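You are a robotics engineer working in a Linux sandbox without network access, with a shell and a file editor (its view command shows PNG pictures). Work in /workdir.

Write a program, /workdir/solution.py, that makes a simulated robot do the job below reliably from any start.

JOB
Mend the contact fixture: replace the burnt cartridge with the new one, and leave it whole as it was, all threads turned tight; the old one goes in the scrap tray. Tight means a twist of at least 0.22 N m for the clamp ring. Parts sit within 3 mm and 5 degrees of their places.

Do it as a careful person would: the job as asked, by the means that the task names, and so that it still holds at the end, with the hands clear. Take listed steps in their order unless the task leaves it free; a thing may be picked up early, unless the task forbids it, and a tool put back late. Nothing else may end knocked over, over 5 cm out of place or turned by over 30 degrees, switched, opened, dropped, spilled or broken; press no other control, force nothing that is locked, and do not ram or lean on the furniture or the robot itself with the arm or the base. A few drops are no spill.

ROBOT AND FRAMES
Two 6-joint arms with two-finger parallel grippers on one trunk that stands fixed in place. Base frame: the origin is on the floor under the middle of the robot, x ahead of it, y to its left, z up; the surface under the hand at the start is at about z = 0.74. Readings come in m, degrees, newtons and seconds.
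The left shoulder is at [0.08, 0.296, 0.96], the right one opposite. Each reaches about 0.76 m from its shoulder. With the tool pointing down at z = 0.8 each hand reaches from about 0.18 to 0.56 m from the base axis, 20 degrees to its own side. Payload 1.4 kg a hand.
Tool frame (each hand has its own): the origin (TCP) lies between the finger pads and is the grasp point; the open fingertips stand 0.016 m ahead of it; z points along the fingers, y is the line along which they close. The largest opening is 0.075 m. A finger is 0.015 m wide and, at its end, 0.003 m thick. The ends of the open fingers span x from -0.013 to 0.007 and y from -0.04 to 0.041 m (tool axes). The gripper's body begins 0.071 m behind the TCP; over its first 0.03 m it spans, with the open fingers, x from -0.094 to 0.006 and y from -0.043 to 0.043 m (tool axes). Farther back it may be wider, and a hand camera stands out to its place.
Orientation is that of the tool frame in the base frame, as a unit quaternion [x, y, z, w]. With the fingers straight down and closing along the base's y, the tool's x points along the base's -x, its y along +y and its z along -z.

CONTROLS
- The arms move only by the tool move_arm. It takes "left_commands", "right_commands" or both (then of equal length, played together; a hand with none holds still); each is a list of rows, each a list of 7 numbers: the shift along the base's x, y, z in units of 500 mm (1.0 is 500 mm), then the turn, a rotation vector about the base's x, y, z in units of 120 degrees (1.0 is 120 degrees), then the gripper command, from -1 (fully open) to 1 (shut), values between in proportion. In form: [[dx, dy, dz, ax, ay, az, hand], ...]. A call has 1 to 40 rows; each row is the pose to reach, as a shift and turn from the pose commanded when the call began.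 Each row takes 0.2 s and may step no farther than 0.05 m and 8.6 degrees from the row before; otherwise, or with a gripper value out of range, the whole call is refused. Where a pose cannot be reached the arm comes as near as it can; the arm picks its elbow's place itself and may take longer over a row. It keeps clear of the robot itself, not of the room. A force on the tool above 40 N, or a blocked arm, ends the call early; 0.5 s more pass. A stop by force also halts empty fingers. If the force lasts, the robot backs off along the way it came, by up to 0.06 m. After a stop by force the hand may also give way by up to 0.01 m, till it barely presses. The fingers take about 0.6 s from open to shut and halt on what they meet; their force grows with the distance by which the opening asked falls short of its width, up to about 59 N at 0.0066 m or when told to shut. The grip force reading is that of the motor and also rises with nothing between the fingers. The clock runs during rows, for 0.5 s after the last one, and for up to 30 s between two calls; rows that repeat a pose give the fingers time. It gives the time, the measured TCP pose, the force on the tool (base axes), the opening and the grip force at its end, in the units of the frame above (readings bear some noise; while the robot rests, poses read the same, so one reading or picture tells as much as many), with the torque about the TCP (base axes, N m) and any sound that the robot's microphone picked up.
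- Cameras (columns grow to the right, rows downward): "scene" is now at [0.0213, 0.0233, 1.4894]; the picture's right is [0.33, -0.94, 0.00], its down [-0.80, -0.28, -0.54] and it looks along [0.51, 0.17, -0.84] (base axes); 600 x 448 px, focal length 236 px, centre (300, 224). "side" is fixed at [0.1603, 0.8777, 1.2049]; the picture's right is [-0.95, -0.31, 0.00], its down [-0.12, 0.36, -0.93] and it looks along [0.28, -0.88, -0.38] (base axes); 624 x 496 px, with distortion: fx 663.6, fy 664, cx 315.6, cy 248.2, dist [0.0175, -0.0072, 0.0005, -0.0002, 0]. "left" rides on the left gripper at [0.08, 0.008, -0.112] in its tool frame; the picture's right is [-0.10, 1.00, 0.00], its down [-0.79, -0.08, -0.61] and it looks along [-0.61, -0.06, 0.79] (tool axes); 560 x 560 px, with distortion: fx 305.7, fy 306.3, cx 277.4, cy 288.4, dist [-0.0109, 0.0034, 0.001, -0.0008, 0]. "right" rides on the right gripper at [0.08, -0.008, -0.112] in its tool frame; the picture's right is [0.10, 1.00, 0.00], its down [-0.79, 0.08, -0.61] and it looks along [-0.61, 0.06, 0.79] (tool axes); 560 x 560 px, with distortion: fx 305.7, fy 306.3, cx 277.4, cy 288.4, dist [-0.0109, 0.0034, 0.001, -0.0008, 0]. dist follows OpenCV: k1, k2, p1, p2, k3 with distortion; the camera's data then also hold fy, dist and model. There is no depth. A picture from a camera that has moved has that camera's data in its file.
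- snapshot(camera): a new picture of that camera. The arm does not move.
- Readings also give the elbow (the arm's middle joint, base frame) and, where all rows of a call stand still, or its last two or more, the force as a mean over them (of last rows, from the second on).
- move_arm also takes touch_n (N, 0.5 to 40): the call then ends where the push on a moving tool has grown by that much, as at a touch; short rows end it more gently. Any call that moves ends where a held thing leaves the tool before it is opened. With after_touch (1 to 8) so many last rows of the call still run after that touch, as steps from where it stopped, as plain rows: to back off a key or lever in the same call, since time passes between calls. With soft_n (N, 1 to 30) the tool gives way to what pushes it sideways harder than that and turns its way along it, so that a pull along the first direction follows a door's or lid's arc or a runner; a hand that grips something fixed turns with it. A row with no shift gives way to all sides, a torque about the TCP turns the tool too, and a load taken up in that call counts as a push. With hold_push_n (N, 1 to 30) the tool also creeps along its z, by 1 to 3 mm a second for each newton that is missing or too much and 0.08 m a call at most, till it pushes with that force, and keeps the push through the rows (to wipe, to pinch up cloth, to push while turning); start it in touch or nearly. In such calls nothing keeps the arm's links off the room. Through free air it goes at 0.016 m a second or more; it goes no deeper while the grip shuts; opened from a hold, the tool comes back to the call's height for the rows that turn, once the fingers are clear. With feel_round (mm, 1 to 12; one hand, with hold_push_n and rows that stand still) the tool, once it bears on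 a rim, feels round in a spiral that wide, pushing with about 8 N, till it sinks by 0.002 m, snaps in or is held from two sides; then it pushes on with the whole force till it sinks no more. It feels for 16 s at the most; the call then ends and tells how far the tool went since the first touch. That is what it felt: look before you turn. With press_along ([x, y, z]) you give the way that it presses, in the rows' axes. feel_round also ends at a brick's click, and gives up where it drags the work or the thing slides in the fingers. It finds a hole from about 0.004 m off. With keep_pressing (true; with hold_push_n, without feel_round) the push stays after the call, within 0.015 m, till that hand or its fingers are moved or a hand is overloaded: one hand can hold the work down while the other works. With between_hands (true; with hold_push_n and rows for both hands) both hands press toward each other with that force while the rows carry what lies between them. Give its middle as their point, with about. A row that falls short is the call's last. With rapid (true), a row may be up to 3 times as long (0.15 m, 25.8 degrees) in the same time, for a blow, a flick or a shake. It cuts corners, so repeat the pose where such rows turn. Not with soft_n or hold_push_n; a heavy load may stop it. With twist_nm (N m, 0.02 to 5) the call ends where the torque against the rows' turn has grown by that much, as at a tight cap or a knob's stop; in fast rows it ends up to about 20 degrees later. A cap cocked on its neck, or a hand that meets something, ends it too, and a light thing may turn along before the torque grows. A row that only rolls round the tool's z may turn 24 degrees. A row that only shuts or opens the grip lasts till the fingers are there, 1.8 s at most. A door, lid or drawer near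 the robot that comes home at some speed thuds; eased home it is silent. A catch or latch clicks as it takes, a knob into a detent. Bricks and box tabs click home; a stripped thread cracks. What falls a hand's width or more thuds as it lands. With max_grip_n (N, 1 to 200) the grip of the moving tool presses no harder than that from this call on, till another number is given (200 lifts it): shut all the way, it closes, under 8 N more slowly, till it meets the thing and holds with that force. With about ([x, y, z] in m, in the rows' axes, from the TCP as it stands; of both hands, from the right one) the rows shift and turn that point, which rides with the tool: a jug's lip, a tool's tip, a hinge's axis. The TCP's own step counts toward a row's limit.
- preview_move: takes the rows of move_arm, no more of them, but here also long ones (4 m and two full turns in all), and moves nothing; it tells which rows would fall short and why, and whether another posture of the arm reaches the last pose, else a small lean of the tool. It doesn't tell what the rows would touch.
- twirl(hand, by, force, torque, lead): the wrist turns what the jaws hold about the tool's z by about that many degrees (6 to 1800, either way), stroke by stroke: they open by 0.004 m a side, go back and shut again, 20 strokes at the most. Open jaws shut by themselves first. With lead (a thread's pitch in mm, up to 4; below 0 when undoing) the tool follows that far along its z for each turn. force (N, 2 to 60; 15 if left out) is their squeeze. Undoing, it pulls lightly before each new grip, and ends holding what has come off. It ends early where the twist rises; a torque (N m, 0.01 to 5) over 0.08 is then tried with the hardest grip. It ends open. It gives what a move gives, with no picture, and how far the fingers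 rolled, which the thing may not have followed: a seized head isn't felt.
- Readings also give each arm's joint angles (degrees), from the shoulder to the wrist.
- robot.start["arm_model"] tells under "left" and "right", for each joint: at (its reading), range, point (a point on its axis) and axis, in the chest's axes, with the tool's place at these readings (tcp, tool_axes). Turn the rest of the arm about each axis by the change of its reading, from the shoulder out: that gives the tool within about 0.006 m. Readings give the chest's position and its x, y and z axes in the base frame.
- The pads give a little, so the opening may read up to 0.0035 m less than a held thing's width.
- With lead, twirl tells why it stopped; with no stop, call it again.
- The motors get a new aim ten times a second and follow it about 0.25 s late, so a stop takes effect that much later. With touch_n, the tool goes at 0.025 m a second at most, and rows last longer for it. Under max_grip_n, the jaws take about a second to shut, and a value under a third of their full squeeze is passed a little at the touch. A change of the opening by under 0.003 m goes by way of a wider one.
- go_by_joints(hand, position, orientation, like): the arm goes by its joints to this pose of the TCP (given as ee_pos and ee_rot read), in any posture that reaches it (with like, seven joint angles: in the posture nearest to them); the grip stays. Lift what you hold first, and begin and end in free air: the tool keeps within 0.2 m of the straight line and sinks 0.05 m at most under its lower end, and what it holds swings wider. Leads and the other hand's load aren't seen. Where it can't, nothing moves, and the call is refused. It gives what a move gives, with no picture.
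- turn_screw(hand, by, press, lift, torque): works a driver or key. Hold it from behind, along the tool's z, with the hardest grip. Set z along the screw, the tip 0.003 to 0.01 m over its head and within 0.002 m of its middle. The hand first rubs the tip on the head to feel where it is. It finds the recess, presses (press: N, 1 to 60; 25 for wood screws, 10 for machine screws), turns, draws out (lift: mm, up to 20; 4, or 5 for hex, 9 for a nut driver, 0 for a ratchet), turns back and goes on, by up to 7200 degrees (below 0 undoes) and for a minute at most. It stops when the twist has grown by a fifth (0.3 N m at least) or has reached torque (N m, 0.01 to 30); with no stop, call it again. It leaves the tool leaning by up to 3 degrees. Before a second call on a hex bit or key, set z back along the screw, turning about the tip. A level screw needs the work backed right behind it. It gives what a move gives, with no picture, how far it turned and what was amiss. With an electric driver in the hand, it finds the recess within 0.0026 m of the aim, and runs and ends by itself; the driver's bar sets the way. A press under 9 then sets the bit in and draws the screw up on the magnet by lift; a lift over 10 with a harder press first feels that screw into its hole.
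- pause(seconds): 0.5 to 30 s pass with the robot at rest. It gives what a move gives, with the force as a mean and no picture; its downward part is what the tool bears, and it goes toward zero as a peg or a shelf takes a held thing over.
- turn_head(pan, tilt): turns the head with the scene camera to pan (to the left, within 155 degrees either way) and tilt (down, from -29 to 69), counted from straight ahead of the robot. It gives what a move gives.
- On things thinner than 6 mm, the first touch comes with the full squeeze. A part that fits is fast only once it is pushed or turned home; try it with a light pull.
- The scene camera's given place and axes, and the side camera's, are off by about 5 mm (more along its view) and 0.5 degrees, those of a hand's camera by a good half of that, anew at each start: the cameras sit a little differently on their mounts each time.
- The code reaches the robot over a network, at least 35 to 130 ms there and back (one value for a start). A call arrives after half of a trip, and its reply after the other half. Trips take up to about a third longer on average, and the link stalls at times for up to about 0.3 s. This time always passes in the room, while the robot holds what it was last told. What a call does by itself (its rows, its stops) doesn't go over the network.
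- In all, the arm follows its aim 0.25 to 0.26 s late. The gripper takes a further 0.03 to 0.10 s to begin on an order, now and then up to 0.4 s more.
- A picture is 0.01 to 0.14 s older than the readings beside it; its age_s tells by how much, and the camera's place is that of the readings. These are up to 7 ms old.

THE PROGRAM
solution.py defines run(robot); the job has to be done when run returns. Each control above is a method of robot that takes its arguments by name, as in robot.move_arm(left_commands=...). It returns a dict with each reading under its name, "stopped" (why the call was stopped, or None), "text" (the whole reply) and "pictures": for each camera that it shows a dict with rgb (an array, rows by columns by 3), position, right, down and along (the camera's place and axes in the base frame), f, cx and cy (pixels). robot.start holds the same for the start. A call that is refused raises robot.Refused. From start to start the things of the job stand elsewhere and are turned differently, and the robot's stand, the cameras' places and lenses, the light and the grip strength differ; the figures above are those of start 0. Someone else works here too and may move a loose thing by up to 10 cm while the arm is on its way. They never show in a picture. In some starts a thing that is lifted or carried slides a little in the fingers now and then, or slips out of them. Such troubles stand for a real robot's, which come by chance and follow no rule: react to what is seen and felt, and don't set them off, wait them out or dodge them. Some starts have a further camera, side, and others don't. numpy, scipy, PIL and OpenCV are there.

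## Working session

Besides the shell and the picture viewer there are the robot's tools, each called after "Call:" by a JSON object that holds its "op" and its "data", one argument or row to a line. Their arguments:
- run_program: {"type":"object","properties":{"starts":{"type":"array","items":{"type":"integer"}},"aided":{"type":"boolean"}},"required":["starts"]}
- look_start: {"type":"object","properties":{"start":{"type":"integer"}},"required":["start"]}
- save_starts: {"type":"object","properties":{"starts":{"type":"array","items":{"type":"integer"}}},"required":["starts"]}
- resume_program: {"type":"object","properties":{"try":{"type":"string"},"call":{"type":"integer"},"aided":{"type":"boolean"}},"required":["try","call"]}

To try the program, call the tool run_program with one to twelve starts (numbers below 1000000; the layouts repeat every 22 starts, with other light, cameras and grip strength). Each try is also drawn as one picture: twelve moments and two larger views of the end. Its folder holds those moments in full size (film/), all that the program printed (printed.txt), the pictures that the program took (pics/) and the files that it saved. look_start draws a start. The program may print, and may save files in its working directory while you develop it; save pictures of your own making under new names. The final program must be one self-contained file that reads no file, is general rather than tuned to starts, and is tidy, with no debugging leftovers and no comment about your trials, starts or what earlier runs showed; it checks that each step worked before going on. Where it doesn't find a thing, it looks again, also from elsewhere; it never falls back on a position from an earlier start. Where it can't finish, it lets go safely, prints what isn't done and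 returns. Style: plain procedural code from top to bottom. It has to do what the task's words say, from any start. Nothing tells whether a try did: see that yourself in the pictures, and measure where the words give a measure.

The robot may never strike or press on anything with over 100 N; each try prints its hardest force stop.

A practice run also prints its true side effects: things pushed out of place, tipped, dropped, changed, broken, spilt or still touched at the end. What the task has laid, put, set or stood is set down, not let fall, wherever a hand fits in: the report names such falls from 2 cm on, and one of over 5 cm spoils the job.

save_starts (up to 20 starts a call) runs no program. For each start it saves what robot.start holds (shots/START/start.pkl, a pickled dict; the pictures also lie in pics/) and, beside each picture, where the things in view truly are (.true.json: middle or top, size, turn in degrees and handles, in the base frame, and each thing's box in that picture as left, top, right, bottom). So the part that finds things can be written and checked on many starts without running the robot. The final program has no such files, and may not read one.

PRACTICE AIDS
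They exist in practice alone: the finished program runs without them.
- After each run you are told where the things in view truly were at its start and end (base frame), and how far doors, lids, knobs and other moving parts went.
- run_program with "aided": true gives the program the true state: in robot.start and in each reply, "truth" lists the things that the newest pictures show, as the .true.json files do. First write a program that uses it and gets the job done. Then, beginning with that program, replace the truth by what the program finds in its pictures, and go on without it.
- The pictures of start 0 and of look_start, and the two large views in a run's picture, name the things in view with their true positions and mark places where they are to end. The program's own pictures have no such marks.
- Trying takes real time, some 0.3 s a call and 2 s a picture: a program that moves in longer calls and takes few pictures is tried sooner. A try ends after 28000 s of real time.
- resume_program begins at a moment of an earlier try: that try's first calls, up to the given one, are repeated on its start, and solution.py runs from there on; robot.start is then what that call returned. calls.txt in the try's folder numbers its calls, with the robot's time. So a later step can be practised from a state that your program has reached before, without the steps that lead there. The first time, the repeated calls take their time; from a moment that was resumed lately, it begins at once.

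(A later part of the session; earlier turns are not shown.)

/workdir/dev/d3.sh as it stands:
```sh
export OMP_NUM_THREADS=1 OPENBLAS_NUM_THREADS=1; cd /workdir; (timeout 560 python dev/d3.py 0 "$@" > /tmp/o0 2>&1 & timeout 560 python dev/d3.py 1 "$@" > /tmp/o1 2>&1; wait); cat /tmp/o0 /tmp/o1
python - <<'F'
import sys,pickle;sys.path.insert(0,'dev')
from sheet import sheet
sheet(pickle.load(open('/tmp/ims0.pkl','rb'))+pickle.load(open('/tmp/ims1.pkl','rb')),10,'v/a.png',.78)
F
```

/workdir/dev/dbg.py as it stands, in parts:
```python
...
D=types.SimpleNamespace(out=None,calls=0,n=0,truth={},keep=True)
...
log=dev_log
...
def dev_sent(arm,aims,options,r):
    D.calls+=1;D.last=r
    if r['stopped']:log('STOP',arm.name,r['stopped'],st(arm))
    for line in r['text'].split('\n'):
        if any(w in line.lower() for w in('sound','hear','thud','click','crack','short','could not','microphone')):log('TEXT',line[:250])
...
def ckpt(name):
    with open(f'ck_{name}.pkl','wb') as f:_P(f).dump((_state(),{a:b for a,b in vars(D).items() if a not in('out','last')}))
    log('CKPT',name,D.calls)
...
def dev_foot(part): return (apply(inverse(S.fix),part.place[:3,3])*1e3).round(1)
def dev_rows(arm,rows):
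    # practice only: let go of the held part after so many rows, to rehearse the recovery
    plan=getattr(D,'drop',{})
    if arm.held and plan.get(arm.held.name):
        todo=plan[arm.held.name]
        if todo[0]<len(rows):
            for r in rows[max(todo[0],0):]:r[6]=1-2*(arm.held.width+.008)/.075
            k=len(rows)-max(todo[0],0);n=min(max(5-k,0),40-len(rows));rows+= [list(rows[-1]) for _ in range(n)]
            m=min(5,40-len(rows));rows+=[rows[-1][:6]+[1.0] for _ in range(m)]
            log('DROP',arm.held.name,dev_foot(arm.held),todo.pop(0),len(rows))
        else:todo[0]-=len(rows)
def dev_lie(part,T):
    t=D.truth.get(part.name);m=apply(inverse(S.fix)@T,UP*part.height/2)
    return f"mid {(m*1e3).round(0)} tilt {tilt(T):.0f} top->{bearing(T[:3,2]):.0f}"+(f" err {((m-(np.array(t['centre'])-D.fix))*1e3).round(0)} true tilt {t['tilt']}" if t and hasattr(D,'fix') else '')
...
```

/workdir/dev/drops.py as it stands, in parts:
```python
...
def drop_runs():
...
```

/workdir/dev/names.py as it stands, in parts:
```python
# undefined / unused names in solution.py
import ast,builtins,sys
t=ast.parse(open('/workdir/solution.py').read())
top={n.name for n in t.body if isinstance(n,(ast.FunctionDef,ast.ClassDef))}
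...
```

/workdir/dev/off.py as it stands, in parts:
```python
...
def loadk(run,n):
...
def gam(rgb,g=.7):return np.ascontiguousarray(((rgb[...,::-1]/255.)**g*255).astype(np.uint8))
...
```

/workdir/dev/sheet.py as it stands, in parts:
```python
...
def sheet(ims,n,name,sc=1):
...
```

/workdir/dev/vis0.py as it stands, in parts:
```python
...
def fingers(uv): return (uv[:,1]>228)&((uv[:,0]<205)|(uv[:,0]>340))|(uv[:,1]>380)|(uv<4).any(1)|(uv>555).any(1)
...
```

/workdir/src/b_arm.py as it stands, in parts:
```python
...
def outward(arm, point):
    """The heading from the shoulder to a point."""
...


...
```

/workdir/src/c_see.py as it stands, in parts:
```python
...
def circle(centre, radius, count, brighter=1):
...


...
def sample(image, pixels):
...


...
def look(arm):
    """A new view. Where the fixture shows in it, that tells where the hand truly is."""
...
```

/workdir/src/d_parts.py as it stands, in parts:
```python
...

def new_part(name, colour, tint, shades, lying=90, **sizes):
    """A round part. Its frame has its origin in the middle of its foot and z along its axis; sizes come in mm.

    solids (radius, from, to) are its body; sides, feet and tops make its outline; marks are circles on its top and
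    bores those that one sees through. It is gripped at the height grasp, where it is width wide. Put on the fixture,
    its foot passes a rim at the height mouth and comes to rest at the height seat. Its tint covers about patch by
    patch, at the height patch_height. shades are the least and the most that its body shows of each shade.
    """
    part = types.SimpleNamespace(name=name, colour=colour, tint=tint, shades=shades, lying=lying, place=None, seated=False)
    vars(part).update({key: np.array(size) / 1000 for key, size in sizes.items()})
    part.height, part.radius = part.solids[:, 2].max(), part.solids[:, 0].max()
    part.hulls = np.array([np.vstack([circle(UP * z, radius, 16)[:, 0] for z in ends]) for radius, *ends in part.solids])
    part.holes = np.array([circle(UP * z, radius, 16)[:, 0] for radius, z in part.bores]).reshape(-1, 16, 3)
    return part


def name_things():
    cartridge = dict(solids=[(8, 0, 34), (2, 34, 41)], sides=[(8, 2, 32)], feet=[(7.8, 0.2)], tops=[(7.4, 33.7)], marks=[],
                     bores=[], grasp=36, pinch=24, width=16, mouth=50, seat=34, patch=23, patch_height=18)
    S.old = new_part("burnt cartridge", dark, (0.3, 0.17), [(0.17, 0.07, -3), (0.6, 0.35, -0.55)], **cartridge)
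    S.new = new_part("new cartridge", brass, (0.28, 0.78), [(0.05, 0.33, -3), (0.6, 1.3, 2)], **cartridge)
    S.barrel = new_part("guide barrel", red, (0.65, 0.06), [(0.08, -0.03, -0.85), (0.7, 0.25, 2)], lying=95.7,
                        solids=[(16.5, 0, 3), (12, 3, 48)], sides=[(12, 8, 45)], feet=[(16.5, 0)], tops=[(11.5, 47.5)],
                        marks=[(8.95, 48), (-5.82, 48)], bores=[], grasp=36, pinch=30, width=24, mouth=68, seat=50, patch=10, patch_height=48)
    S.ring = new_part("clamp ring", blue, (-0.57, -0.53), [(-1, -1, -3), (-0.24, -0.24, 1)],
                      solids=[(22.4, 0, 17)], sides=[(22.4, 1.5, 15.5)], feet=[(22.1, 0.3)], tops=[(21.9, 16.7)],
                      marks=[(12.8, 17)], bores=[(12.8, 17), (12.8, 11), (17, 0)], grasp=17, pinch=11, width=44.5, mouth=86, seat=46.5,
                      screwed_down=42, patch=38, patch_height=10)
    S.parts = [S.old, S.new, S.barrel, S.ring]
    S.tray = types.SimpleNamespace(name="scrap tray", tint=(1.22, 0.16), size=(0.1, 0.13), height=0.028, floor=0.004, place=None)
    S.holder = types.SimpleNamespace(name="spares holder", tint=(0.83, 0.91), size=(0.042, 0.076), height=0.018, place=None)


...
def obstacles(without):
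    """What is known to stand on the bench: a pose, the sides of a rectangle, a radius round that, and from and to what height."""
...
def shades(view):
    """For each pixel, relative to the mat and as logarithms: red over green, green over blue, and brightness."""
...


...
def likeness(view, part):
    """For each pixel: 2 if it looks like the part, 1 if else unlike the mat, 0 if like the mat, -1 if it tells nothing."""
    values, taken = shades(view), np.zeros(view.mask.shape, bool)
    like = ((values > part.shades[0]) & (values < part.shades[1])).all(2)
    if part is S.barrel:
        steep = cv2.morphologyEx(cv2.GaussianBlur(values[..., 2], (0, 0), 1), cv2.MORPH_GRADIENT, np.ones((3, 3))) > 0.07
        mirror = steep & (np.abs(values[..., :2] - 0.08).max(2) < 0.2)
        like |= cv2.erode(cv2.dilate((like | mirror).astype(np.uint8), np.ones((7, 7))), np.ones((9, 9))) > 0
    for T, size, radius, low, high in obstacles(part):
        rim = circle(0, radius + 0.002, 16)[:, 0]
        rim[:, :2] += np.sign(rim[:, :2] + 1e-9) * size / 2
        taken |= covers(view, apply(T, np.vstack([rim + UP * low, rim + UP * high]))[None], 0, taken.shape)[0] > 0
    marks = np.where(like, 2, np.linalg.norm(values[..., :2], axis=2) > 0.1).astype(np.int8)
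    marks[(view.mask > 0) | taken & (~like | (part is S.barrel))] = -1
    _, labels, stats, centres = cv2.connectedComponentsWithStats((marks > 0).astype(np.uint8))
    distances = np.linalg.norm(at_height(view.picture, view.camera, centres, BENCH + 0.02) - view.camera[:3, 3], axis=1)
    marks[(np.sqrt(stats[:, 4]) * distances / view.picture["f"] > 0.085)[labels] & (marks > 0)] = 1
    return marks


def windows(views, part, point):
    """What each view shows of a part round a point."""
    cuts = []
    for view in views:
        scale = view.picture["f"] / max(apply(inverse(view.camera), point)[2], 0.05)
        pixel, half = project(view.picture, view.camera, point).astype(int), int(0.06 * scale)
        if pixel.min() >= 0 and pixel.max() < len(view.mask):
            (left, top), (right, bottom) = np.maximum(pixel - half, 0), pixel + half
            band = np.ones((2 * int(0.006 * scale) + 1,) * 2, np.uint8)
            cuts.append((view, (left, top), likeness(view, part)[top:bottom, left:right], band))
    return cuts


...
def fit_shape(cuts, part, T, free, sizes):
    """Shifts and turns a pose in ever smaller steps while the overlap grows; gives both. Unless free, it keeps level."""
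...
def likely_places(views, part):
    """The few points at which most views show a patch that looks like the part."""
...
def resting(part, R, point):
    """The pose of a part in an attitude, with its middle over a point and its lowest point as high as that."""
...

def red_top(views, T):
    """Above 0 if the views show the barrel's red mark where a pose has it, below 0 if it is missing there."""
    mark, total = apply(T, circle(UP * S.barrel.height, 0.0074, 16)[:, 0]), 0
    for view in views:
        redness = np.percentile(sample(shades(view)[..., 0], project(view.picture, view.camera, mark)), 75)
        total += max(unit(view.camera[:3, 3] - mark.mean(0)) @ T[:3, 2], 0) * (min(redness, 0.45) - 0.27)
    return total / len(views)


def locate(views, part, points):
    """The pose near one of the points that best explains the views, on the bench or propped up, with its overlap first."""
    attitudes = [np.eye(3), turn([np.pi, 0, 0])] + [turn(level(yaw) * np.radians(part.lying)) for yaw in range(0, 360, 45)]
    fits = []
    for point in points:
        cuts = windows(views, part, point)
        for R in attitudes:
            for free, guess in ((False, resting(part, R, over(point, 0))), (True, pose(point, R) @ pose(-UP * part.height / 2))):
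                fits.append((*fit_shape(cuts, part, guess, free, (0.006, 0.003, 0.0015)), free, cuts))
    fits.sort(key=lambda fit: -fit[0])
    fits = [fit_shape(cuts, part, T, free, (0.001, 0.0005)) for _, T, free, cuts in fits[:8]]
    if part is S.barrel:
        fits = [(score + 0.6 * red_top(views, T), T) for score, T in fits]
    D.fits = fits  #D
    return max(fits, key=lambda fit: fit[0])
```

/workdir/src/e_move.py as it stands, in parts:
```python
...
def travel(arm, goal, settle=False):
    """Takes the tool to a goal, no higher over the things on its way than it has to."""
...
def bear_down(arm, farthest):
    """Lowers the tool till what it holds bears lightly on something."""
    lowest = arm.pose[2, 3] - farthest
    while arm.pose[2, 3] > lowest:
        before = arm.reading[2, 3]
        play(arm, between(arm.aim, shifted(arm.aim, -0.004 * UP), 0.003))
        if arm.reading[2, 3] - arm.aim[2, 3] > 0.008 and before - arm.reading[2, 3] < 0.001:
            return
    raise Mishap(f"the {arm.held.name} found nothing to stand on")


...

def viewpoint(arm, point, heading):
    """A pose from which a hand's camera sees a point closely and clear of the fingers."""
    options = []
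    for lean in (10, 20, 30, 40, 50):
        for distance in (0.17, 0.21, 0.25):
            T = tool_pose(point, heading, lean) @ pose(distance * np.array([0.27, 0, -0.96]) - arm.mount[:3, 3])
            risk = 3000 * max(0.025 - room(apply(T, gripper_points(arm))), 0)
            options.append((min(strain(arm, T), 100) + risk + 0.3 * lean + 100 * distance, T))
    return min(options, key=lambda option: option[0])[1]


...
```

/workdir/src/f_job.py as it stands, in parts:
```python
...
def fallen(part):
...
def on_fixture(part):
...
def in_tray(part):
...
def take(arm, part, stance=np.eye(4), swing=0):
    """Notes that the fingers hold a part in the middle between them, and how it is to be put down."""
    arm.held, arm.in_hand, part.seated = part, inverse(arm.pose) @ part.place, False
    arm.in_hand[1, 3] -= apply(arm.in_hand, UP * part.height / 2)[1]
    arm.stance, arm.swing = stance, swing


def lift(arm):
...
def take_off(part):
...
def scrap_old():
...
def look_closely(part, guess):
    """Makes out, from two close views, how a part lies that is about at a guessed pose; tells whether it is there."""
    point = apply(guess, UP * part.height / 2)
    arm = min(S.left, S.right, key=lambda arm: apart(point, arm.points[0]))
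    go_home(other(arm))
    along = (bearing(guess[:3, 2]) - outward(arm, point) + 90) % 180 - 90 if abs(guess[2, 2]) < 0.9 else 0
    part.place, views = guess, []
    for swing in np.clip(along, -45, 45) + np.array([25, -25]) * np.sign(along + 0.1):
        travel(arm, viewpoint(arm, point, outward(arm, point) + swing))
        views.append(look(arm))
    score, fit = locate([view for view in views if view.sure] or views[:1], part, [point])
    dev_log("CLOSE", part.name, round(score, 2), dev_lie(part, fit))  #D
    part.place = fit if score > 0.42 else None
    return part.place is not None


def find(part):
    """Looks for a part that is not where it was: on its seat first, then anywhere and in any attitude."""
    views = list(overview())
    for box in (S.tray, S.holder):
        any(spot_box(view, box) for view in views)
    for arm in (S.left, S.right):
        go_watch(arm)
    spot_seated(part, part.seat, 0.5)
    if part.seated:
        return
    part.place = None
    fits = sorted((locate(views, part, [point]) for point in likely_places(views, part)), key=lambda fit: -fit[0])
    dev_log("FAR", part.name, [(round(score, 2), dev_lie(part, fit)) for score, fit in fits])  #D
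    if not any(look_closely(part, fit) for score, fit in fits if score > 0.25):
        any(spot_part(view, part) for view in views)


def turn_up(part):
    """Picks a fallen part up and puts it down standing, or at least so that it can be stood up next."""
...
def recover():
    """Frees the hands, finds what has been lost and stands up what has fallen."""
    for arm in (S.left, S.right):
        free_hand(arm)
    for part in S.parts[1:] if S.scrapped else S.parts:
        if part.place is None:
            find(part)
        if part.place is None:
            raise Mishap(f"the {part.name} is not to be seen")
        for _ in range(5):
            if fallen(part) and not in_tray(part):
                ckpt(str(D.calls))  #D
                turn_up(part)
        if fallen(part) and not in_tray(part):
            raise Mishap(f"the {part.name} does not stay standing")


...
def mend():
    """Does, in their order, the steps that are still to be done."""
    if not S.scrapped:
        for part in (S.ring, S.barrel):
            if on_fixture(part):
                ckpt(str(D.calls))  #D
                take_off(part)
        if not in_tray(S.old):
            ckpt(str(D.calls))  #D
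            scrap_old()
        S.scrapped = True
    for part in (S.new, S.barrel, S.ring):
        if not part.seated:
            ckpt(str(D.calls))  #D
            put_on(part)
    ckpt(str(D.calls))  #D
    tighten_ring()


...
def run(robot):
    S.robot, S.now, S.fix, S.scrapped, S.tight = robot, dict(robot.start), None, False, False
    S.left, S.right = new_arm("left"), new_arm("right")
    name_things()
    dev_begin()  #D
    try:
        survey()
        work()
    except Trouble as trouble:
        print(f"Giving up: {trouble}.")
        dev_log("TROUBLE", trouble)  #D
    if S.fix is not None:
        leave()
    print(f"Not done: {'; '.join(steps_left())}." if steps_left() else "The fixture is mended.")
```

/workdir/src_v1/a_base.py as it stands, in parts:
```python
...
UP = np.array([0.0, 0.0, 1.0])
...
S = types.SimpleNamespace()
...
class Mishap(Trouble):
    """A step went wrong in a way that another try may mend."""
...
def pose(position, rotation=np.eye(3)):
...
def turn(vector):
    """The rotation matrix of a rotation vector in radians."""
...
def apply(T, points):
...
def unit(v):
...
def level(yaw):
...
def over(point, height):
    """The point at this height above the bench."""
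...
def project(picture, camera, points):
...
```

```bash
cd /workdir; python - <<'E'
import re
p='src/d_parts.py'; s=open(p).read()
a=s.index("    if part is S.barrel:\n        steep"); b=s.index("    for T, size, radius, low, high in obstacles(part):\n        rim")
s=s[:a]+s[b:]
s=s.replace("def new_part(name, colour, tint, shades, lying=90, **sizes):","def new_part(name, colour, tint, looks, lying=90, **sizes):")
s=s.replace("shades are the least and the most that its body shows of each shade.","looks are the least and the most that its body shows of each shade.")
s=s.replace("tint=tint, shades=shades, lying","tint=tint, looks=looks, lying")
s=s.replace("(values > part.shades[0]) & (values < part.shades[1])","(values > part.looks[0]) & (values < part.looks[1])")
s=s.replace("""            (left, top), (right, bottom) = np.maximum(pixel - half, 0), pixel + half
            band = np.ones((2 * int(0.006 * scale) + 1,) * 2, np.uint8)
            cuts.append((view, (left, top), likeness(view, part)[top:bottom, left:right], band))""","""            first, last = np.maximum(pixel - half, 0), pixel + half
            band = np.ones((2 * int(0.006 * scale) + 1,) * 2, np.uint8)
            cuts.append((view, first, likeness(view, part)[first[1]:last[1], first[0]:last[0]], band))""")
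open(p,'w').write(s)
E
cat dev/d3.py; cat dev/drops.py; cat dev/off.py; python dev/names.py
```

```text
exec(open('/workdir/dev/drops.py').read())
import time
ims=[]
runs=drop_runs();runs['022_start303']=(list(range(47,55)),{'guide':([],np.array([-.048,-.071,-.01]),96)})
for run,(lo,cl) in list(runs.items())[int(sys.argv[1])::2]:
    if not cl:continue
    for name,(ns,c,t) in cl.items():
        if name not in sys.argv[2:]:continue
        vs=[loadk(run,n) for n in lo+ns];views=vs[:len(lo)];close=vs[len(lo):]
        for p in S.parts:
            p.place=None;p.seated=False
            for nm,(_,cc,tt) in cl.items():
                if p.name.startswith(nm) and nm!=name and tt in(0,180):p.place=pose(apply(S.fix,cc))
        part=part_named(name);t0=time.time();sc,T=locate(views,part,likely_places(views,part));part.place=T;ctr=apply(S.fix,c+UP*part.height/2)
        txt=f'{run[9:]} {name} {t} far {sc:.2f} tilt {tilt(T):.0f} err {((middle(part)-ctr)*1e3).round(0)}'
        v=min(views,key=lambda v:np.linalg.norm(project(v.picture,v.camera,middle(part))-[280,200])+500*sample(v.mask,project(v.picture,v.camera,middle(part)[None]))[0])
        if close and abs(c[1])<.4:
            m=middle(part) if apart(middle(part),ctr)<.03 else ctr;part.place=None;close=[x for x in close if x.sure] or close[-1:];sc,T=locate(close,part,[m]);part.place=T;v=close[0]
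            alt=max([s for s,U in D.fits if U[:3,2]@T[:3,2]<.5]+[0])
            txt+=f' close {sc:.2f} alt {alt:.2f} tilt {tilt(T):.0f} err {((middle(part)-ctr)*1e3).round(0)} sure {[int(x.sure) for x in close]}'
        print(txt,f'{time.time()-t0:.0f}s',flush=True)
        h=int(.04*306/np.linalg.norm(middle(part)-v.camera[:3,3]));k=100/h
        m=np.clip(project(v.picture,v.camera,middle(part)).astype(int)-h,0,560-2*h);sl=np.s_[m[1]:m[1]+2*h,m[0]:m[0]+2*h];im=cv2.resize(gam(v.picture['rgb'][sl]),(200,200),interpolation=cv2.INTER_CUBIC)
        for hh in list(apply(T,part.hulls))+list(apply(T,part.holes[:1])):cv2.polylines(im,[cv2.convexHull(((project(v.picture,v.camera,hh)-m+.5)*k-.5).round().astype(np.int32))],True,(0,255,0),1)
        cv2.putText(im,f'{run[9:]} {name} {sc:.2f} {tilt(T):.0f}/{t}',(2,12),0,.45,(0,255,255));ims.append(im)
        ims.append(cv2.resize(np.array([[0,0,0],[0,0,200],[255,255,255],[90,60,60]],np.uint8)[likeness(v,part)[sl]],(200,200),interpolation=cv2.INTER_NEAREST))
pickle.dump(ims,open(f'/tmp/ims{sys.argv[1]}.pkl','wb'))
exec(open('/workdir/dev/off.py').read())
import re
def drop_runs():
    out={}
    for f in sorted(glob.glob('/workdir/runs/021*/out.txt')):
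        t=open(f).read();run=f.split('/')[-2]
        lo=[int(x) for x in re.findall(r'LOOKOUT (\d+)',t)];cl={}
        for n,name,c,ti in re.findall(r'CLOSE (\d+) (\w+) .*?foot \[(.*?)\] tilt (\d+)',t):
            cl.setdefault(name,[[],np.array(c.split(),float)/1e3,int(ti)])[0].append(int(n))
        out[run]=(lo,cl)
    return out
def part_named(n):return next(p for p in S.parts if p.name.startswith(n))
import glob,pickle,sys
sys.path.insert(0,'/workdir/dev')
from sheet import sheet
for f in sorted(glob.glob('/workdir/src/[a-f]_*.py'))+['/workdir/dev/dbg.py']:exec(compile(open(f).read(),f,'exec'))
D.out=sys.stdout;D.keep=False
def loadk(run,n):
    (s,now),v,t=_U(open(f'/workdir/runs/{run}/k{n:03d}.pkl','rb')).load();vars(S).update(s);S.now=now;D.truth=t
    view=types.SimpleNamespace(**v);view.rgb=cv2.GaussianBlur(view.picture["rgb"].astype(np.float32),(0,0),.6);view.mask=gripper_mask(view)
    fresh={p.name:p for p in S.parts};keep=dict(vars(S));name_things()
    for p in S.parts:vars(fresh[p.name]).update({a:b for a,b in vars(p).items() if a not in('place','seated')})
    vars(S).update(keep)
    if 'FIX' in globals():D.fix=FIX[run]
    return view
def gam(rgb,g=.7):return np.ascontiguousarray(((rgb[...,::-1]/255.)**g*255).astype(np.uint8))
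def overlay(view,part,T,half=60,sc=4):
    p,cam=view.picture,view.camera
    e,c=part_edges(view,part,T);u=project(p,cam,e[:,0]);m=np.clip(project(p,cam,apply(T,UP*part.height/2)).astype(int)-half,0,560-2*half)
    im=cv2.resize(gam(p['rgb'][m[1]:m[1]+2*half,m[0]:m[0]+2*half]),None,fx=sc,fy=sc,interpolation=cv2.INTER_CUBIC)
    for x,cc in zip(u,c):cv2.circle(im,tuple(np.round((x-m+.5)*sc-.5).astype(int)),1,(0,255,0) if cc else (255,0,255),-1)
    return im
undefined set()
unused top {'tr', 'run', 'restore'}
shadows new_part {'shades'}
shadows windows {'top'}
unused in dev_sent {'options', 'aims'}
unused in dev_part {'view'}
shadows dev_box {'middle'}
unused in dev_plan {'part'}
```

```bash
cd /workdir; cat > dev/d4.py <<'E'
exec(open('/workdir/dev/drops.py').read())
ims=[]
for run,(lo,cl) in drop_runs().items():
    if 'guide' not in cl:continue
    ns,c,t=cl['guide']
    if t<20:continue
    for n in ns:
        v=loadk(run,n);ctr=apply(S.fix,c+UP*.024)
        h=int(.04*306/np.linalg.norm(ctr-v.camera[:3,3]))
        m=np.clip(project(v.picture,v.camera,ctr).astype(int)-h,0,560-2*h);sl=np.s_[m[1]:m[1]+2*h,m[0]:m[0]+2*h]
        im=cv2.resize(gam(v.picture['rgb'][sl]),(240,240),interpolation=cv2.INTER_CUBIC)
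        el=np.degrees(np.arcsin(unit(v.camera[:3,3]-ctr)[2]))
        cv2.putText(im,f'{run[9:]} k{n} t{t} el{el:.0f}',(2,12),0,.45,(0,255,255));ims.append(im)
sheet(ims,6,'v/a.png',1)
E
python dev/d4.py
```

```text
(no output)
```

View /workdir/v/a.png

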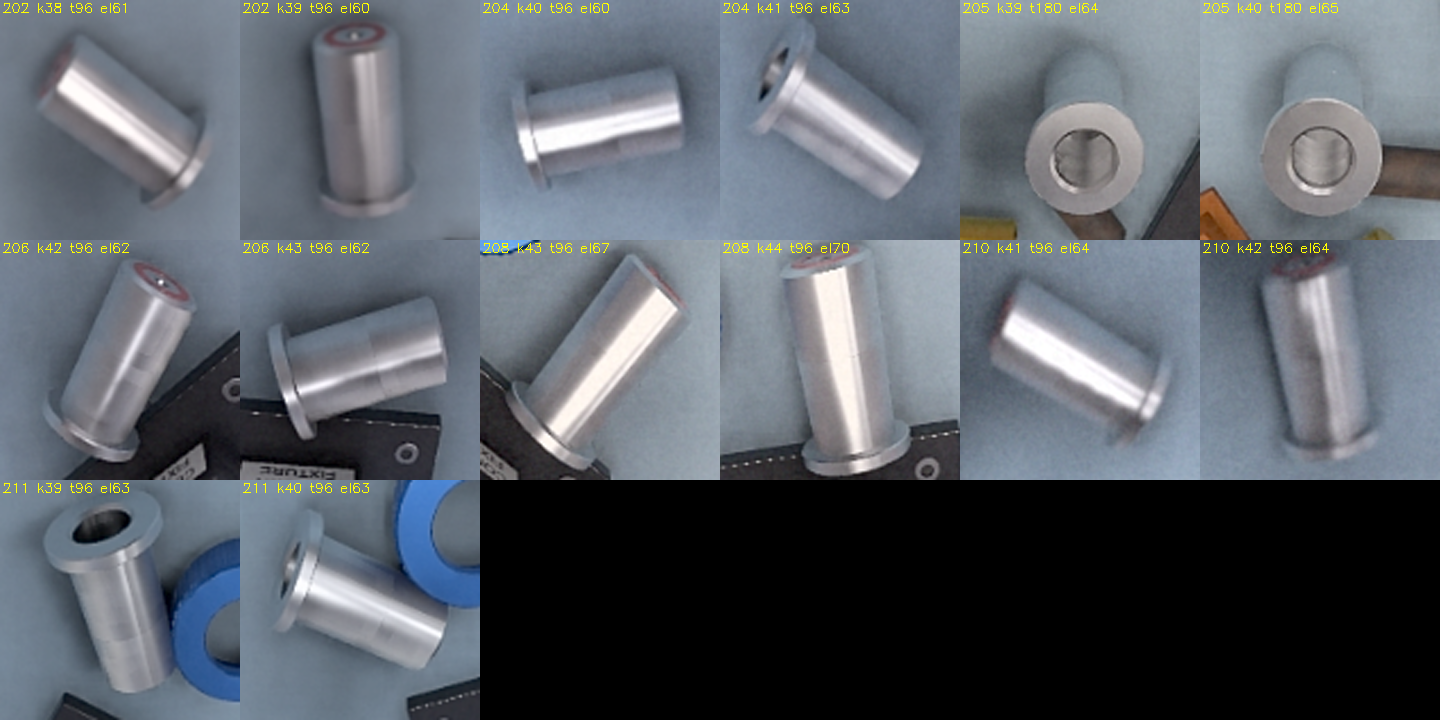

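```bash
cd /workdir; cat > dev/d5.py <<'E'
exec(open('/workdir/dev/drops.py').read())
for run,(lo,cl) in drop_runs().items():
    if 'guide' not in cl:continue
    ns,c,t=cl['guide']
    if not 20<t<170:continue
    vs=[loadk(run,n) for n in ns];part=S.barrel
    for p in S.parts:p.place=None;p.seated=False
    ctr=apply(S.fix,c+UP*.024);sc,T=locate(vs,part,[ctr])
    flip=T@pose(UP*part.height,turn([np.pi,0,0]))
    print(run,round(sc,2),'err',((apply(T,UP*.024)-ctr)*1e3).round(0),[ (round(s,2),int(U[:3,2]@T[:3,2]>0)) for s,U in D.fits])
    for U in (T,flip):
        out=[]
        for v in vs:
            pts=apply(U,np.vstack([circle(UP*(part.height+dz),r,16)[:,0] for r in(.004,.0074,.0105) for dz in(-.002,0,.002)]))
            val=sample(shades(v)[...,0],project(v.picture,v.camera,pts))
            out.append((round(unit(v.camera[:3,3]-pts.mean(0))@U[:3,2],2),np.percentile(val,[75,90,97]).round(2)))
        print('    ',out)
E
OMP_NUM_THREADS=1 python dev/d5.py
```

```text
021_start202 0.74 err [ 0. -1.  0.] [(np.float64(0.74), 1), (np.float64(0.73), 1), (np.float64(0.74), 1), (np.float64(0.74), 1), (np.float64(0.69), 0), (np.float64(0.7), 0), (np.float64(0.69), 0), (np.float64(0.69), 0)]
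     [(np.float64(0.16), array([0.21, 0.27, 0.29])), (np.float64(0.32), array([0.26, 0.34, 0.45]))]
     [(np.float64(-0.35), array([0.17, 0.18, 0.19])), (np.float64(-0.49), array([0.17, 0.17, 0.18]))]
021_start204 0.67 err [ 3. -4.  0.] [(np.float64(0.67), 1), (np.float64(0.67), 1), (np.float64(0.66), 1), (np.float64(0.67), 1), (np.float64(0.66), 0), (np.float64(0.65), 0), (np.float64(0.64), 0), (np.float64(0.65), 0)]
     [(np.float64(-0.3), array([0.14, 0.15, 0.15])), (np.float64(0.03), array([0.11, 0.13, 0.14]))]
     [(np.float64(0.1), array([0.14, 0.15, 0.15])), (np.float64(-0.23), array([0.15, 0.15, 0.15]))]
021_start206 0.73 err [3. 3. 0.] [(np.float64(0.73), 1), (np.float64(0.73), 1), (np.float64(0.73), 1), (np.float64(0.73), 1), (np.float64(0.7), 0), (np.float64(0.7), 0), (np.float64(0.66), 1), (np.float64(0.67), 1)]
     [(np.float64(0.24), array([0.3 , 0.38, 0.47])), (np.float64(-0.03), array([0.14, 0.16, 0.16]))]
     [(np.float64(-0.42), array([0.17, 0.17, 0.18])), (np.float64(-0.18), array([0.17, 0.17, 0.18]))]
021_start208 0.65 err [0. 1. 0.] [(np.float64(0.65), 1), (np.float64(0.65), 1), (np.float64(0.65), 1), (np.float64(0.65), 1), (np.float64(0.62), 0), (np.float64(0.62), 0), (np.float64(0.62), 0), (np.float64(0.62), 0)]
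     [(np.float64(0.04), array([0.14, 0.27, 0.32])), (np.float64(0.13), array([0.19, 0.27, 0.31]))]
     [(np.float64(-0.26), array([0.14, 0.15, 0.16])), (np.float64(-0.34), array([0.14, 0.15, 0.16]))]
021_start210 0.69 err [-1. -2.  0.] [(np.float64(0.69), 1), (np.float64(0.69), 1), (np.float64(0.69), 1), (np.float64(0.68), 1), (np.float64(0.69), 1), (np.float64(0.66), 0), (np.float64(0.66), 0), (np.float64(0.66), 0)]
     [(np.float64(0.05), array([0.23, 0.29, 0.34])), (np.float64(0.23), array([0.27, 0.36, 0.44]))]
     [(np.float64(-0.26), array([0.16, 0.16, 0.19])), (np.float64(-0.43), array([0.16, 0.17, 0.18]))]
021_start211 0.57 err [0. 0. 0.] [(np.float64(0.57), 1), (np.float64(0.57), 1), (np.float64(0.57), 1), (np.float64(0.57), 1), (np.float64(0.56), 0), (np.float64(0.56), 0), (np.float64(0.56), 0), (np.float64(0.51), 1)]
     [(np.float64(0.2), array([0.12, 0.15, 0.16])), (np.float64(-0.1), array([0.09, 0.12, 0.15]))]
     [(np.float64(-0.39), array([0.16, 0.16, 0.16])), (np.float64(-0.11), array([0.16, 0.16, 0.16]))]
```

```bash
cd /workdir; python - <<'E'
p='src/d_parts.py'; s=open(p).read()
a=s.index("def red_top(views, T):")
s=s[:a]+'''def red_top(views, T):
    """1 if the views show the barrel's red mark where a pose has it, -1 if it is missing there, 0 if it faces away."""
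    mark = apply(T, np.vstack([circle(UP * z, radius, 16)[:, 0] for radius in (0.004, 0.0074, 0.0105) for z in (0.046, 0.048, 0.05)]))
    facing = [view for view in views if unit(view.camera[:3, 3] - mark.mean(0)) @ T[:3, 2] > 0.15]
    reds = [np.percentile(sample(shades(view)[..., 0], project(view.picture, view.camera, mark)), 97) for view in facing]
    return np.sign(max(reds) - 0.25) if reds else 0


def locate(views, part, point):
    """The pose near a point that best explains the views, on the bench or propped up, with its overlap first."""
    attitudes = [np.eye(3), turn([np.pi, 0, 0])] + [turn(level(yaw) * np.radians(part.lying)) for yaw in range(0, 360, 45)]
    cuts, fits = windows(views, part, point), []
    for R in attitudes:
        for free, guess in ((False, resting(part, R, over(point, 0))), (True, pose(point, R) @ pose(-UP * part.height / 2))):
            score, T = fit_shape(cuts, part, guess, free, (0.006, 0.003, 0.0015))
            fits.append((score, 0.1 * red_top(views, T) if part is S.barrel else 0, T, free))
    best = []
    for _, credit, T, free in sorted(fits, key=lambda fit: -fit[0] - fit[1])[:8]:
        score, T = fit_shape(cuts, part, T, free, (0.001, 0.0005))
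        best.append((score + credit, T))
    D.fits = best  #D
    return max(best, key=lambda fit: fit[0])
'''
open(p,'w').write(s)

p='src/e_move.py'; s=open(p).read()
s=s.replace('''def viewpoint(arm, point, heading):
    """A pose from which a hand's camera sees a point closely and clear of the fingers."""''','''def viewpoint(arm, point, heading, best_lean):
    """A pose from which a hand's camera sees a point closely and clear of the fingers."""''')
s=s.replace("risk + 0.3 * lean + 100 * distance","risk + 0.5 * abs(lean - best_lean) + 100 * distance")
s=s.replace('''    raise Mishap(f"the {arm.held.name} found nothing to stand on")''','''    raise Mishap(f"the {arm.name} hand's load found nothing to stand on")''')
open(p,'w').write(s)

p='src/f_job.py'; s=open(p).read()
s=s.replace('''    for swing in np.clip(along, -45, 45) + np.array([25, -25]) * np.sign(along + 0.1):
        travel(arm, viewpoint(arm, point, outward(arm, point) + swing))
        views.append(look(arm))
    score, fit = locate([view for view in views if view.sure] or views[:1], part, [point])''','''    for aside, lean in ((20, 35), (-25, 10)):
        travel(arm, viewpoint(arm, point, outward(arm, point) + np.clip(along, -45, 45) + np.copysign(1, along) * aside, lean))
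        views.append(look(arm))
    score, fit = locate(views, part, point)''')
s=s.replace("fits = sorted((locate(views, part, [point]) for point in likely_places(views, part))","fits = sorted((locate(views, part, point) for point in likely_places(views, part))")
open(p,'w').write(s)
E
sed -i 's/sc,T=locate(views,part,likely_places(views,part))/sc,T=max((locate(views,part,q) for q in likely_places(views,part)),key=lambda f:f[0])/; s/close=\[x for x in close if x.sure\] or close\[-1:\];sc,T=locate(close,part,\[m\])/sc,T=locate(close,part,m)/' dev/d3.py
bash dev/d3.sh guide burnt
```

```text
200 burnt 90 far 0.51 tilt 90 err [2. 3. 0.] close 0.66 alt 0.65 tilt 90 err [1. 1. 0.] sure [1, 0] 9s
200 guide 0 far 0.51 tilt 0 err [-0. -1.  0.] close 0.71 alt 0.48 tilt 0 err [-0. -0.  0.] sure [1, 1] 11s
202 burnt 90 far 0.24 tilt 90 err [ 157. -732.    0.] 8s
202 guide 96 far 0.76 tilt 96 err [-1. -1.  0.] close 0.83 alt 0.00 tilt 96 err [ 0. -2.  0.] sure [1, 1] 10s
204 burnt 90 far 0.63 tilt 90 err [ 0. -0.  0.] close 0.77 alt 0.74 tilt 90 err [ 1. -1.  0.] sure [1, 1] 8s
204 guide 96 far 0.65 tilt 96 err [ 1. -1.  0.] close 0.67 alt 0.66 tilt 96 err [ 3. -4.  0.] sure [1, 1] 8s
206 burnt 90 far 0.62 tilt 90 err [2. 0. 0.] close 0.79 alt 0.77 tilt 90 err [1. 0. 0.] sure [1, 1] 6s
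206 guide 96 far 0.69 tilt 96 err [2. 3. 0.] close 0.83 alt 0.70 tilt 96 err [3. 3. 0.] sure [1, 1] 9s
208 burnt 90 far 0.69 tilt 90 err [1. 7. 0.] close 0.79 alt 0.77 tilt 90 err [0. 6. 0.] sure [0, 0] 7s
208 guide 96 far 0.69 tilt 96 err [-0.  0.  0.] close 0.65 alt 0.62 tilt 96 err [-0. -1.  0.] sure [1, 1] 10s
210 burnt 0 far 0.43 tilt 25 err [ 2.  2. -1.] close 0.64 alt 0.62 tilt 18 err [ 2. -0. -1.] sure [1, 1] 7s
210 guide 96 far 0.64 tilt 96 err [-2.  0.  0.] close 0.78 alt 0.00 tilt 96 err [-2. -1.  0.] sure [1, 1] 9s
303 guide 96 far 0.49 tilt 96 err [4. 1. 0.] 8s
201 burnt 90 far 0.61 tilt 90 err [1. 3. 0.] close 0.78 alt 0.73 tilt 90 err [1. 0. 0.] sure [1, 0] 7s
201 guide 0 far 0.52 tilt 0 err [ 0. -0.  0.] close 0.73 alt 0.49 tilt 0 err [0. 0. 0.] sure [1, 1] 10s
203 burnt 90 far 0.72 tilt 95 err [-1.  1. -1.] close 0.80 alt 0.77 tilt 95 err [-0.  0. -1.] sure [1, 1] 8s
203 guide 0 far 0.53 tilt 0 err [0. 0. 0.] close 0.67 alt 0.43 tilt 0 err [-0.  0.  0.] sure [1, 1] 11s
205 burnt 90 far 0.47 tilt 90 err [4. 5. 0.] close 0.72 alt 0.71 tilt 90 err [-0. -0.  0.] sure [1, 1] 8s
205 guide 180 far 0.49 tilt 96 err [ 34.  26. -10.] close 0.72 alt 0.53 tilt 152 err [10. -1.  4.] sure [1, 1] 10s
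209 burnt 90 far 0.73 tilt 90 err [ 1. -1.  0.] close 0.81 alt 0.78 tilt 90 err [0. 0. 0.] sure [1, 0] 8s
209 guide 0 far 0.60 tilt 0 err [-0. -0.  0.] close 0.79 alt 0.53 tilt 0 err [-0. -0.  0.] sure [1, 1] 10s
211 burnt 0 far 0.35 tilt 90 err [ -25. -373.  -16.] close 0.65 alt 0.64 tilt 146 err [10.  1. -6.] sure [1, 0] 7s
211 guide 96 far 0.55 tilt 113 err [-1. -1.  7.] close 0.63 alt 0.59 tilt 96 err [2. 2. 0.] sure [1, 1] 12s
```

View /workdir/v/a.png

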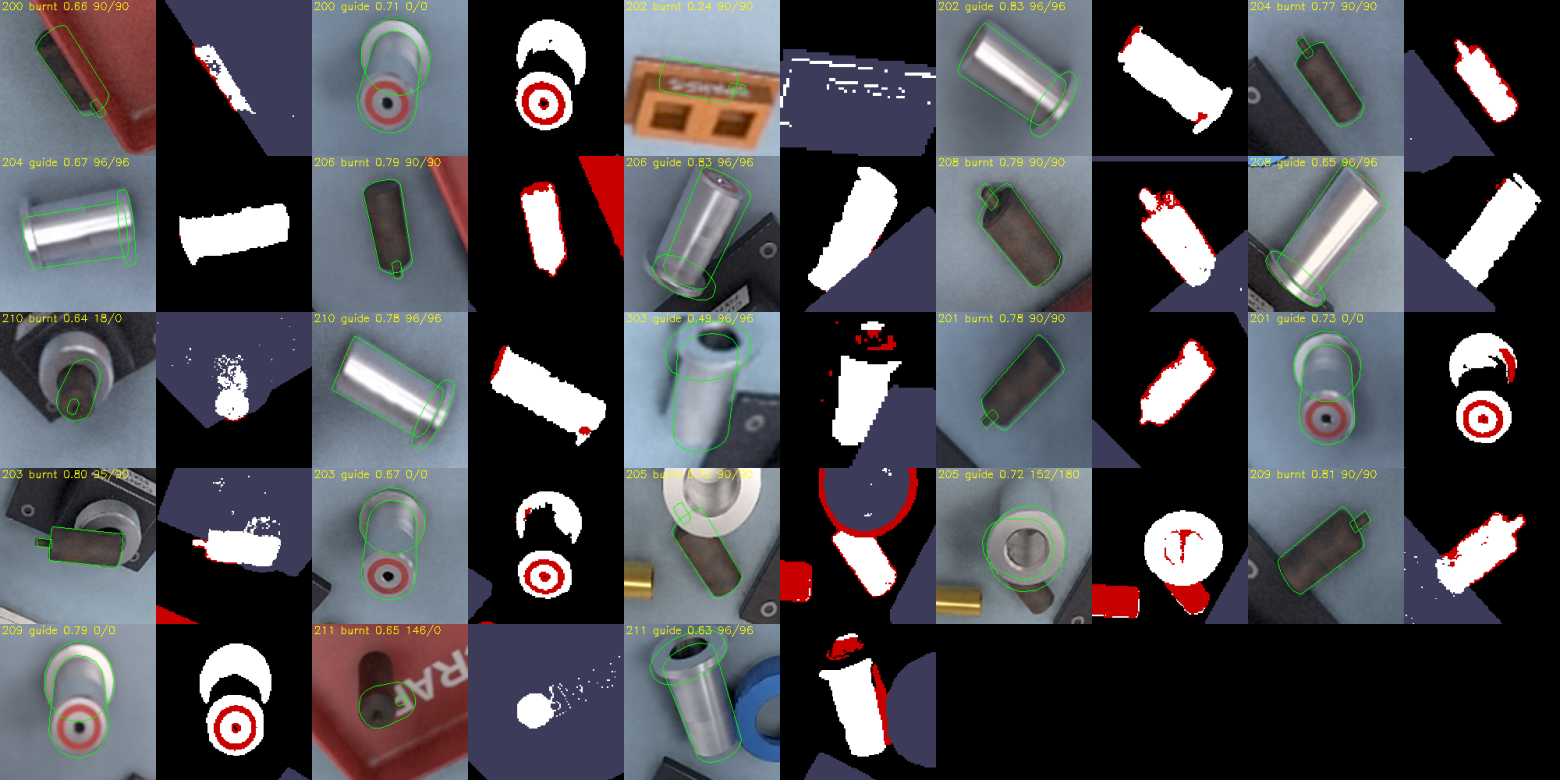

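```bash
cd /workdir; python - <<'E'
p='src/d_parts.py'; s=open(p).read()
s=s.replace("[(0.17, 0.07, -3), (0.6, 0.35, -0.55)]","[(0.17, 0.07, -3), (0.9, 0.35, -0.55)]")
open(p,'w').write(s)
p='src/f_job.py'; s=open(p).read()
s=s.replace('''    for part in S.parts[1:] if S.scrapped else S.parts:
        if part.place is None:
            find(part)
        if part.place is None:
            raise Mishap(f"the {part.name} is not to be seen")
        for _ in range(5):
            if fallen(part) and not in_tray(part):
                ckpt(str(D.calls))  #D
                turn_up(part)
        if fallen(part) and not in_tray(part):
            raise Mishap(f"the {part.name} does not stay standing")
''','''    for part in S.parts[1:] if S.emptied else S.parts:
        if part.place is None:
            find(part)
        if part is S.old and (part.place is None or in_tray(part)):
            continue
        if part.place is None:
            raise Mishap(f"the {part.name} is not to be seen")
        for _ in range(5):
            if fallen(part):
                ckpt(str(D.calls))  #D
                turn_up(part)
        if fallen(part):
            raise Mishap(f"the {part.name} does not stay standing")
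''')
s=s.replace('''    if not S.scrapped:
        for part in (S.ring, S.barrel):
            if on_fixture(part):
                ckpt(str(D.calls))  #D
                take_off(part)
        if not in_tray(S.old):
            ckpt(str(D.calls))  #D
            scrap_old()
        S.scrapped = True
''','''    if not S.emptied:
        for part in (S.ring, S.barrel):
            if on_fixture(part):
                ckpt(str(D.calls))  #D
                take_off(part)
        if S.old.place is not None and not in_tray(S.old):
            ckpt(str(D.calls))  #D
            scrap_old()
        S.emptied, S.scrapped = True, S.old.place is not None
''')
s=s.replace("S.robot, S.now, S.fix, S.scrapped, S.tight = robot, dict(robot.start), None, False, False","S.robot, S.now, S.fix = robot, dict(robot.start), None\n    S.emptied = S.scrapped = S.tight = False")
open(p,'w').write(s)
E
bash dev/d3.sh burnt; grep -h -E 'DROP' runs/021_start*/out.txt | head -50
```

```text
200 burnt 90 far 0.56 tilt 90 err [2. 3. 0.] close 0.69 alt 0.68 tilt 90 err [2. 1. 0.] sure [1, 0] 9s
202 burnt 90 far 0.24 tilt 90 err [ 157. -732.    0.] 8s
204 burnt 90 far 0.63 tilt 90 err [ 0. -0.  0.] close 0.77 alt 0.74 tilt 90 err [ 1. -1.  0.] sure [1, 1] 8s
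206 burnt 90 far 0.62 tilt 90 err [ 2. -0.  0.] close 0.79 alt 0.76 tilt 90 err [1. 0. 0.] sure [1, 1] 8s
208 burnt 90 far 0.69 tilt 90 err [1. 7. 0.] close 0.79 alt 0.77 tilt 90 err [0. 6. 0.] sure [0, 0] 7s
210 burnt 0 far 0.43 tilt 25 err [ 2.  2. -1.] close 0.64 alt 0.62 tilt 18 err [ 2. -0. -1.] sure [1, 1] 7s
201 burnt 90 far 0.61 tilt 90 err [1. 3. 0.] close 0.78 alt 0.73 tilt 90 err [1. 0. 0.] sure [1, 0] 7s
203 burnt 90 far 0.72 tilt 95 err [-1.  1. -1.] close 0.80 alt 0.77 tilt 95 err [-0.  0. -1.] sure [1, 1] 9s
205 burnt 90 far 0.47 tilt 90 err [4. 5. 0.] close 0.72 alt 0.71 tilt 90 err [-0. -0.  0.] sure [1, 1] 8s
209 burnt 90 far 0.73 tilt 90 err [ 1. -1.  0.] close 0.81 alt 0.78 tilt 90 err [0. 0. 0.] sure [1, 0] 8s
211 burnt 0 far 0.62 tilt 180 err [ 4.  5. -3.] close 0.58 alt 0.57 tilt 180 err [-2.  1. -3.] sure [1, 0] 8s
[188s c99] DROP clamp ring [ -1.9  -0.3 101.4] 9 22
[216s c117] DROP guide barrel [-2.8 -4.1 74.3] 9 22
[251s c136] DROP burnt cartridge [-1.5  2.9 50.8] 6 23
[285s c153] DROP new cartridge [-2.7  0.2 60.5] 8 18
[200s c104] DROP clamp ring [  0.2  -0.1 104.2] 13 23
[228s c122] DROP guide barrel [-1.7 -0.2 78. ] 14 24
[264s c141] DROP burnt cartridge [-0.4  0.8 53. ] 4 22
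[292s c156] DROP new cartridge [ -90.6 -119.7   15.2] 26 36
[202s c103] DROP clamp ring [  0.3   0.5 101.9] 16 26
[230s c121] DROP guide barrel [-2.1  1.8 75.1] 9 20
[258s c138] DROP burnt cartridge [-2.5  1.1 51.8] 2 24
[202s c106] DROP clamp ring [ -1.   -0.5 101.6] 7 24
[229s c124] DROP guide barrel [-2.6 -2.4 75.8] 8 19
[259s c139] DROP burnt cartridge [-3.8  1.2 51.1] 1 23
[289s c154] DROP new cartridge [ 8.  86.9 13.9] 4 28
[218s c111] DROP clamp ring [-98.6  44.7  53. ] 1 11
[246s c131] DROP guide barrel [-2.3  2.6 75.7] 3 19
[270s c146] DROP burnt cartridge [-1.3  1.6 51.5] 7 24
[296s c159] DROP new cartridge [   4.5 -257.4   13.6] 25 40
[204s c107] DROP clamp ring [ -0.4   0.5 104.2] 9 24
[230s c123] DROP guide barrel [-2.1 -2.3 71.5] 1 11
[262s c142] DROP burnt cartridge [-2.6  0.8 52. ] 2 22
[190s c101] DROP clamp ring [ -1.    1.8 100.1] 4 24
[218s c119] DROP guide barrel [-1.3  1.6 76.9] 5 18
[242s c134] DROP burnt cartridge [-2.6  2.2 53.3] 9 24
[276s c151] DROP new cartridge [ 102.7 -121.9   12.4] 14 33
[196s c104] DROP clamp ring [ -0.5  -0.1 101.2] 2 25
[206s c107] DROP clamp ring [ -0.    1.2 103.5] 11 24
[233s c125] DROP guide barrel [-3.6 -1.6 76. ] 3 19
[262s c140] DROP burnt cartridge [ 0.5  1.4 53.4] 10 22
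[301s c159] DROP new cartridge [-3.4 -1.8 63.2] 10 20
[203s c105] DROP clamp ring [ -0.6  -0.1 101.6] 16 26
[238s c127] DROP guide barrel [-2.1 -0.9 76.5] 9 19
[266s c142] DROP burnt cartridge [-2.3  1.7 51.5] 3 22
[293s c155] DROP new cartridge [81.1 -5.9 10.8] 14 27
[199s c107] DROP clamp ring [ -0.6   0.6 102. ] 10 25
[229s c127] DROP guide barrel [-1.8 -0.1 75.7] 4 19
[251s c141] DROP burnt cartridge [-0.6  0.3 44.2] 0 10
[273s c154] DROP new cartridge [ -59.6 -284.8   14.8] 5 40
[209s c106] DROP clamp ring [ -1.1   0.9 103.5] 8 22
[236s c122] DROP guide barrel [-3.8 -1.7 71.9] 1 11
[273s c143] DROP burnt cartridge [-2.   2.1 51.9] 13 23
```

View /workdir/v/a.png

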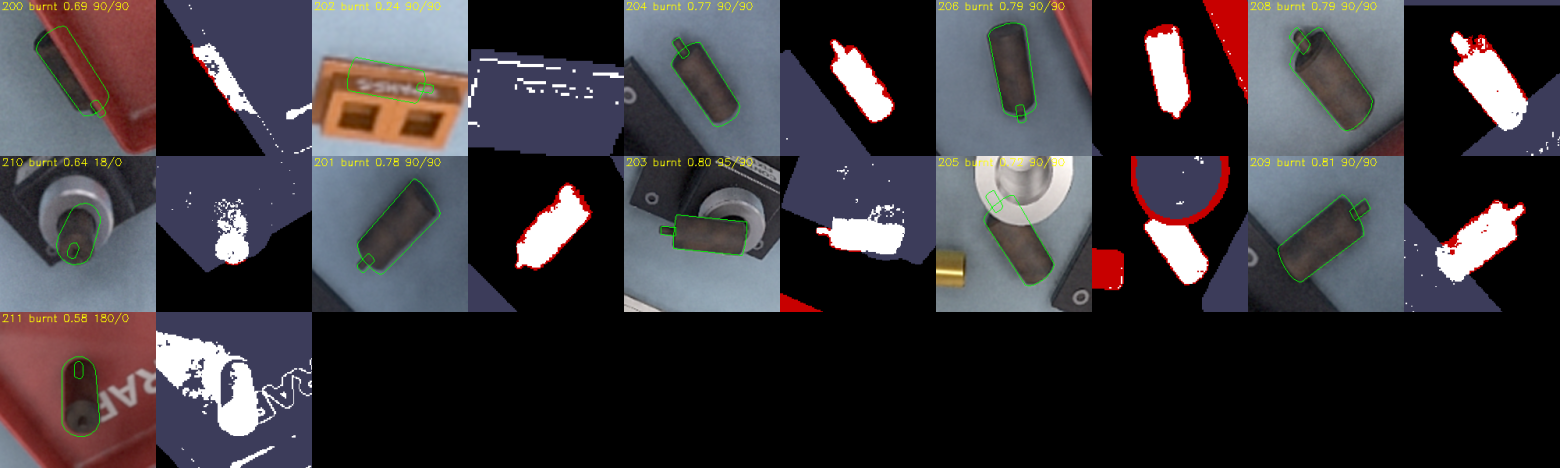

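```bash
cd /workdir; sed -i 's/(0.9, 0.35, -0.55)/(0.75, 0.35, -0.55)/' src/d_parts.py
python - <<'E'
p='dev/dbg.py'; s=open(p).read()
a=s.index("def dev_rows(arm,rows):"); b=s.index("def dev_lie(")
s=s[:a]+'''def dev_taken(part):
    D.takes=getattr(D,'takes',{});D.takes[part.name]=D.takes.get(part.name,0)+1
def dev_rows(arm,rows):
    # practice only: let go of the held part after so many rows, to rehearse the recovery
    plan=getattr(D,'drop',{});key=arm.held and (arm.held.name,D.takes[arm.held.name])
    if key in plan:
        if plan[key]<min(len(rows),30):
            del rows[plan.pop(key)+1:];last=rows[-1][:6]
            rows+=[last+[1-2*min(arm.held.width+.02,.075)/.075]]*5+[last+[1.0]]*4;D.dropped=True
            log('DROP',key,dev_foot(arm.held),len(rows))
        else:plan[key]=max(plan[key]-len(rows),0)
def dev_start():
    import os
    return int(os.getcwd().rsplit('start',1)[1].split('_')[0])
'''+s[b:]
s=s.replace("    D.calls+=1;D.last=r\n","    D.calls+=1;D.last=r\n    if vars(D).pop('dropped',0):arm.aim=arm.reading\n")
open(p,'w').write(s)
p='src/f_job.py'; s=open(p).read()
s=s.replace("    arm.stance, arm.swing = stance, swing\n","    arm.stance, arm.swing = stance, swing\n    dev_taken(part)  #D\n")
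open(p,'w').write(s)
E
cat > dev/rehearse.py <<'E'

_run=run
def run(robot):
    n=dev_start();rng=np.random.default_rng(n)
    name,take,lo,hi=[('guide barrel',1,12,26),('new cartridge',1,6,22),('clamp ring',1,18,36),('burnt cartridge',1,8,22),('guide barrel',2,5,22),('clamp ring',2,5,22)][n%6]
    D.drop={(name,take):int(rng.integers(lo,hi))}
    _run(robot)
E
dev/mk.sh < dev/rehearse.py; python dev/names.py
```

```text
undefined set()
unused top {'restore', 'tr'}
unused in dev_sent {'aims', 'options'}
unused in dev_part {'view'}
shadows dev_box {'middle'}
unused in dev_plan {'part'}
shadows run {'take'}
```

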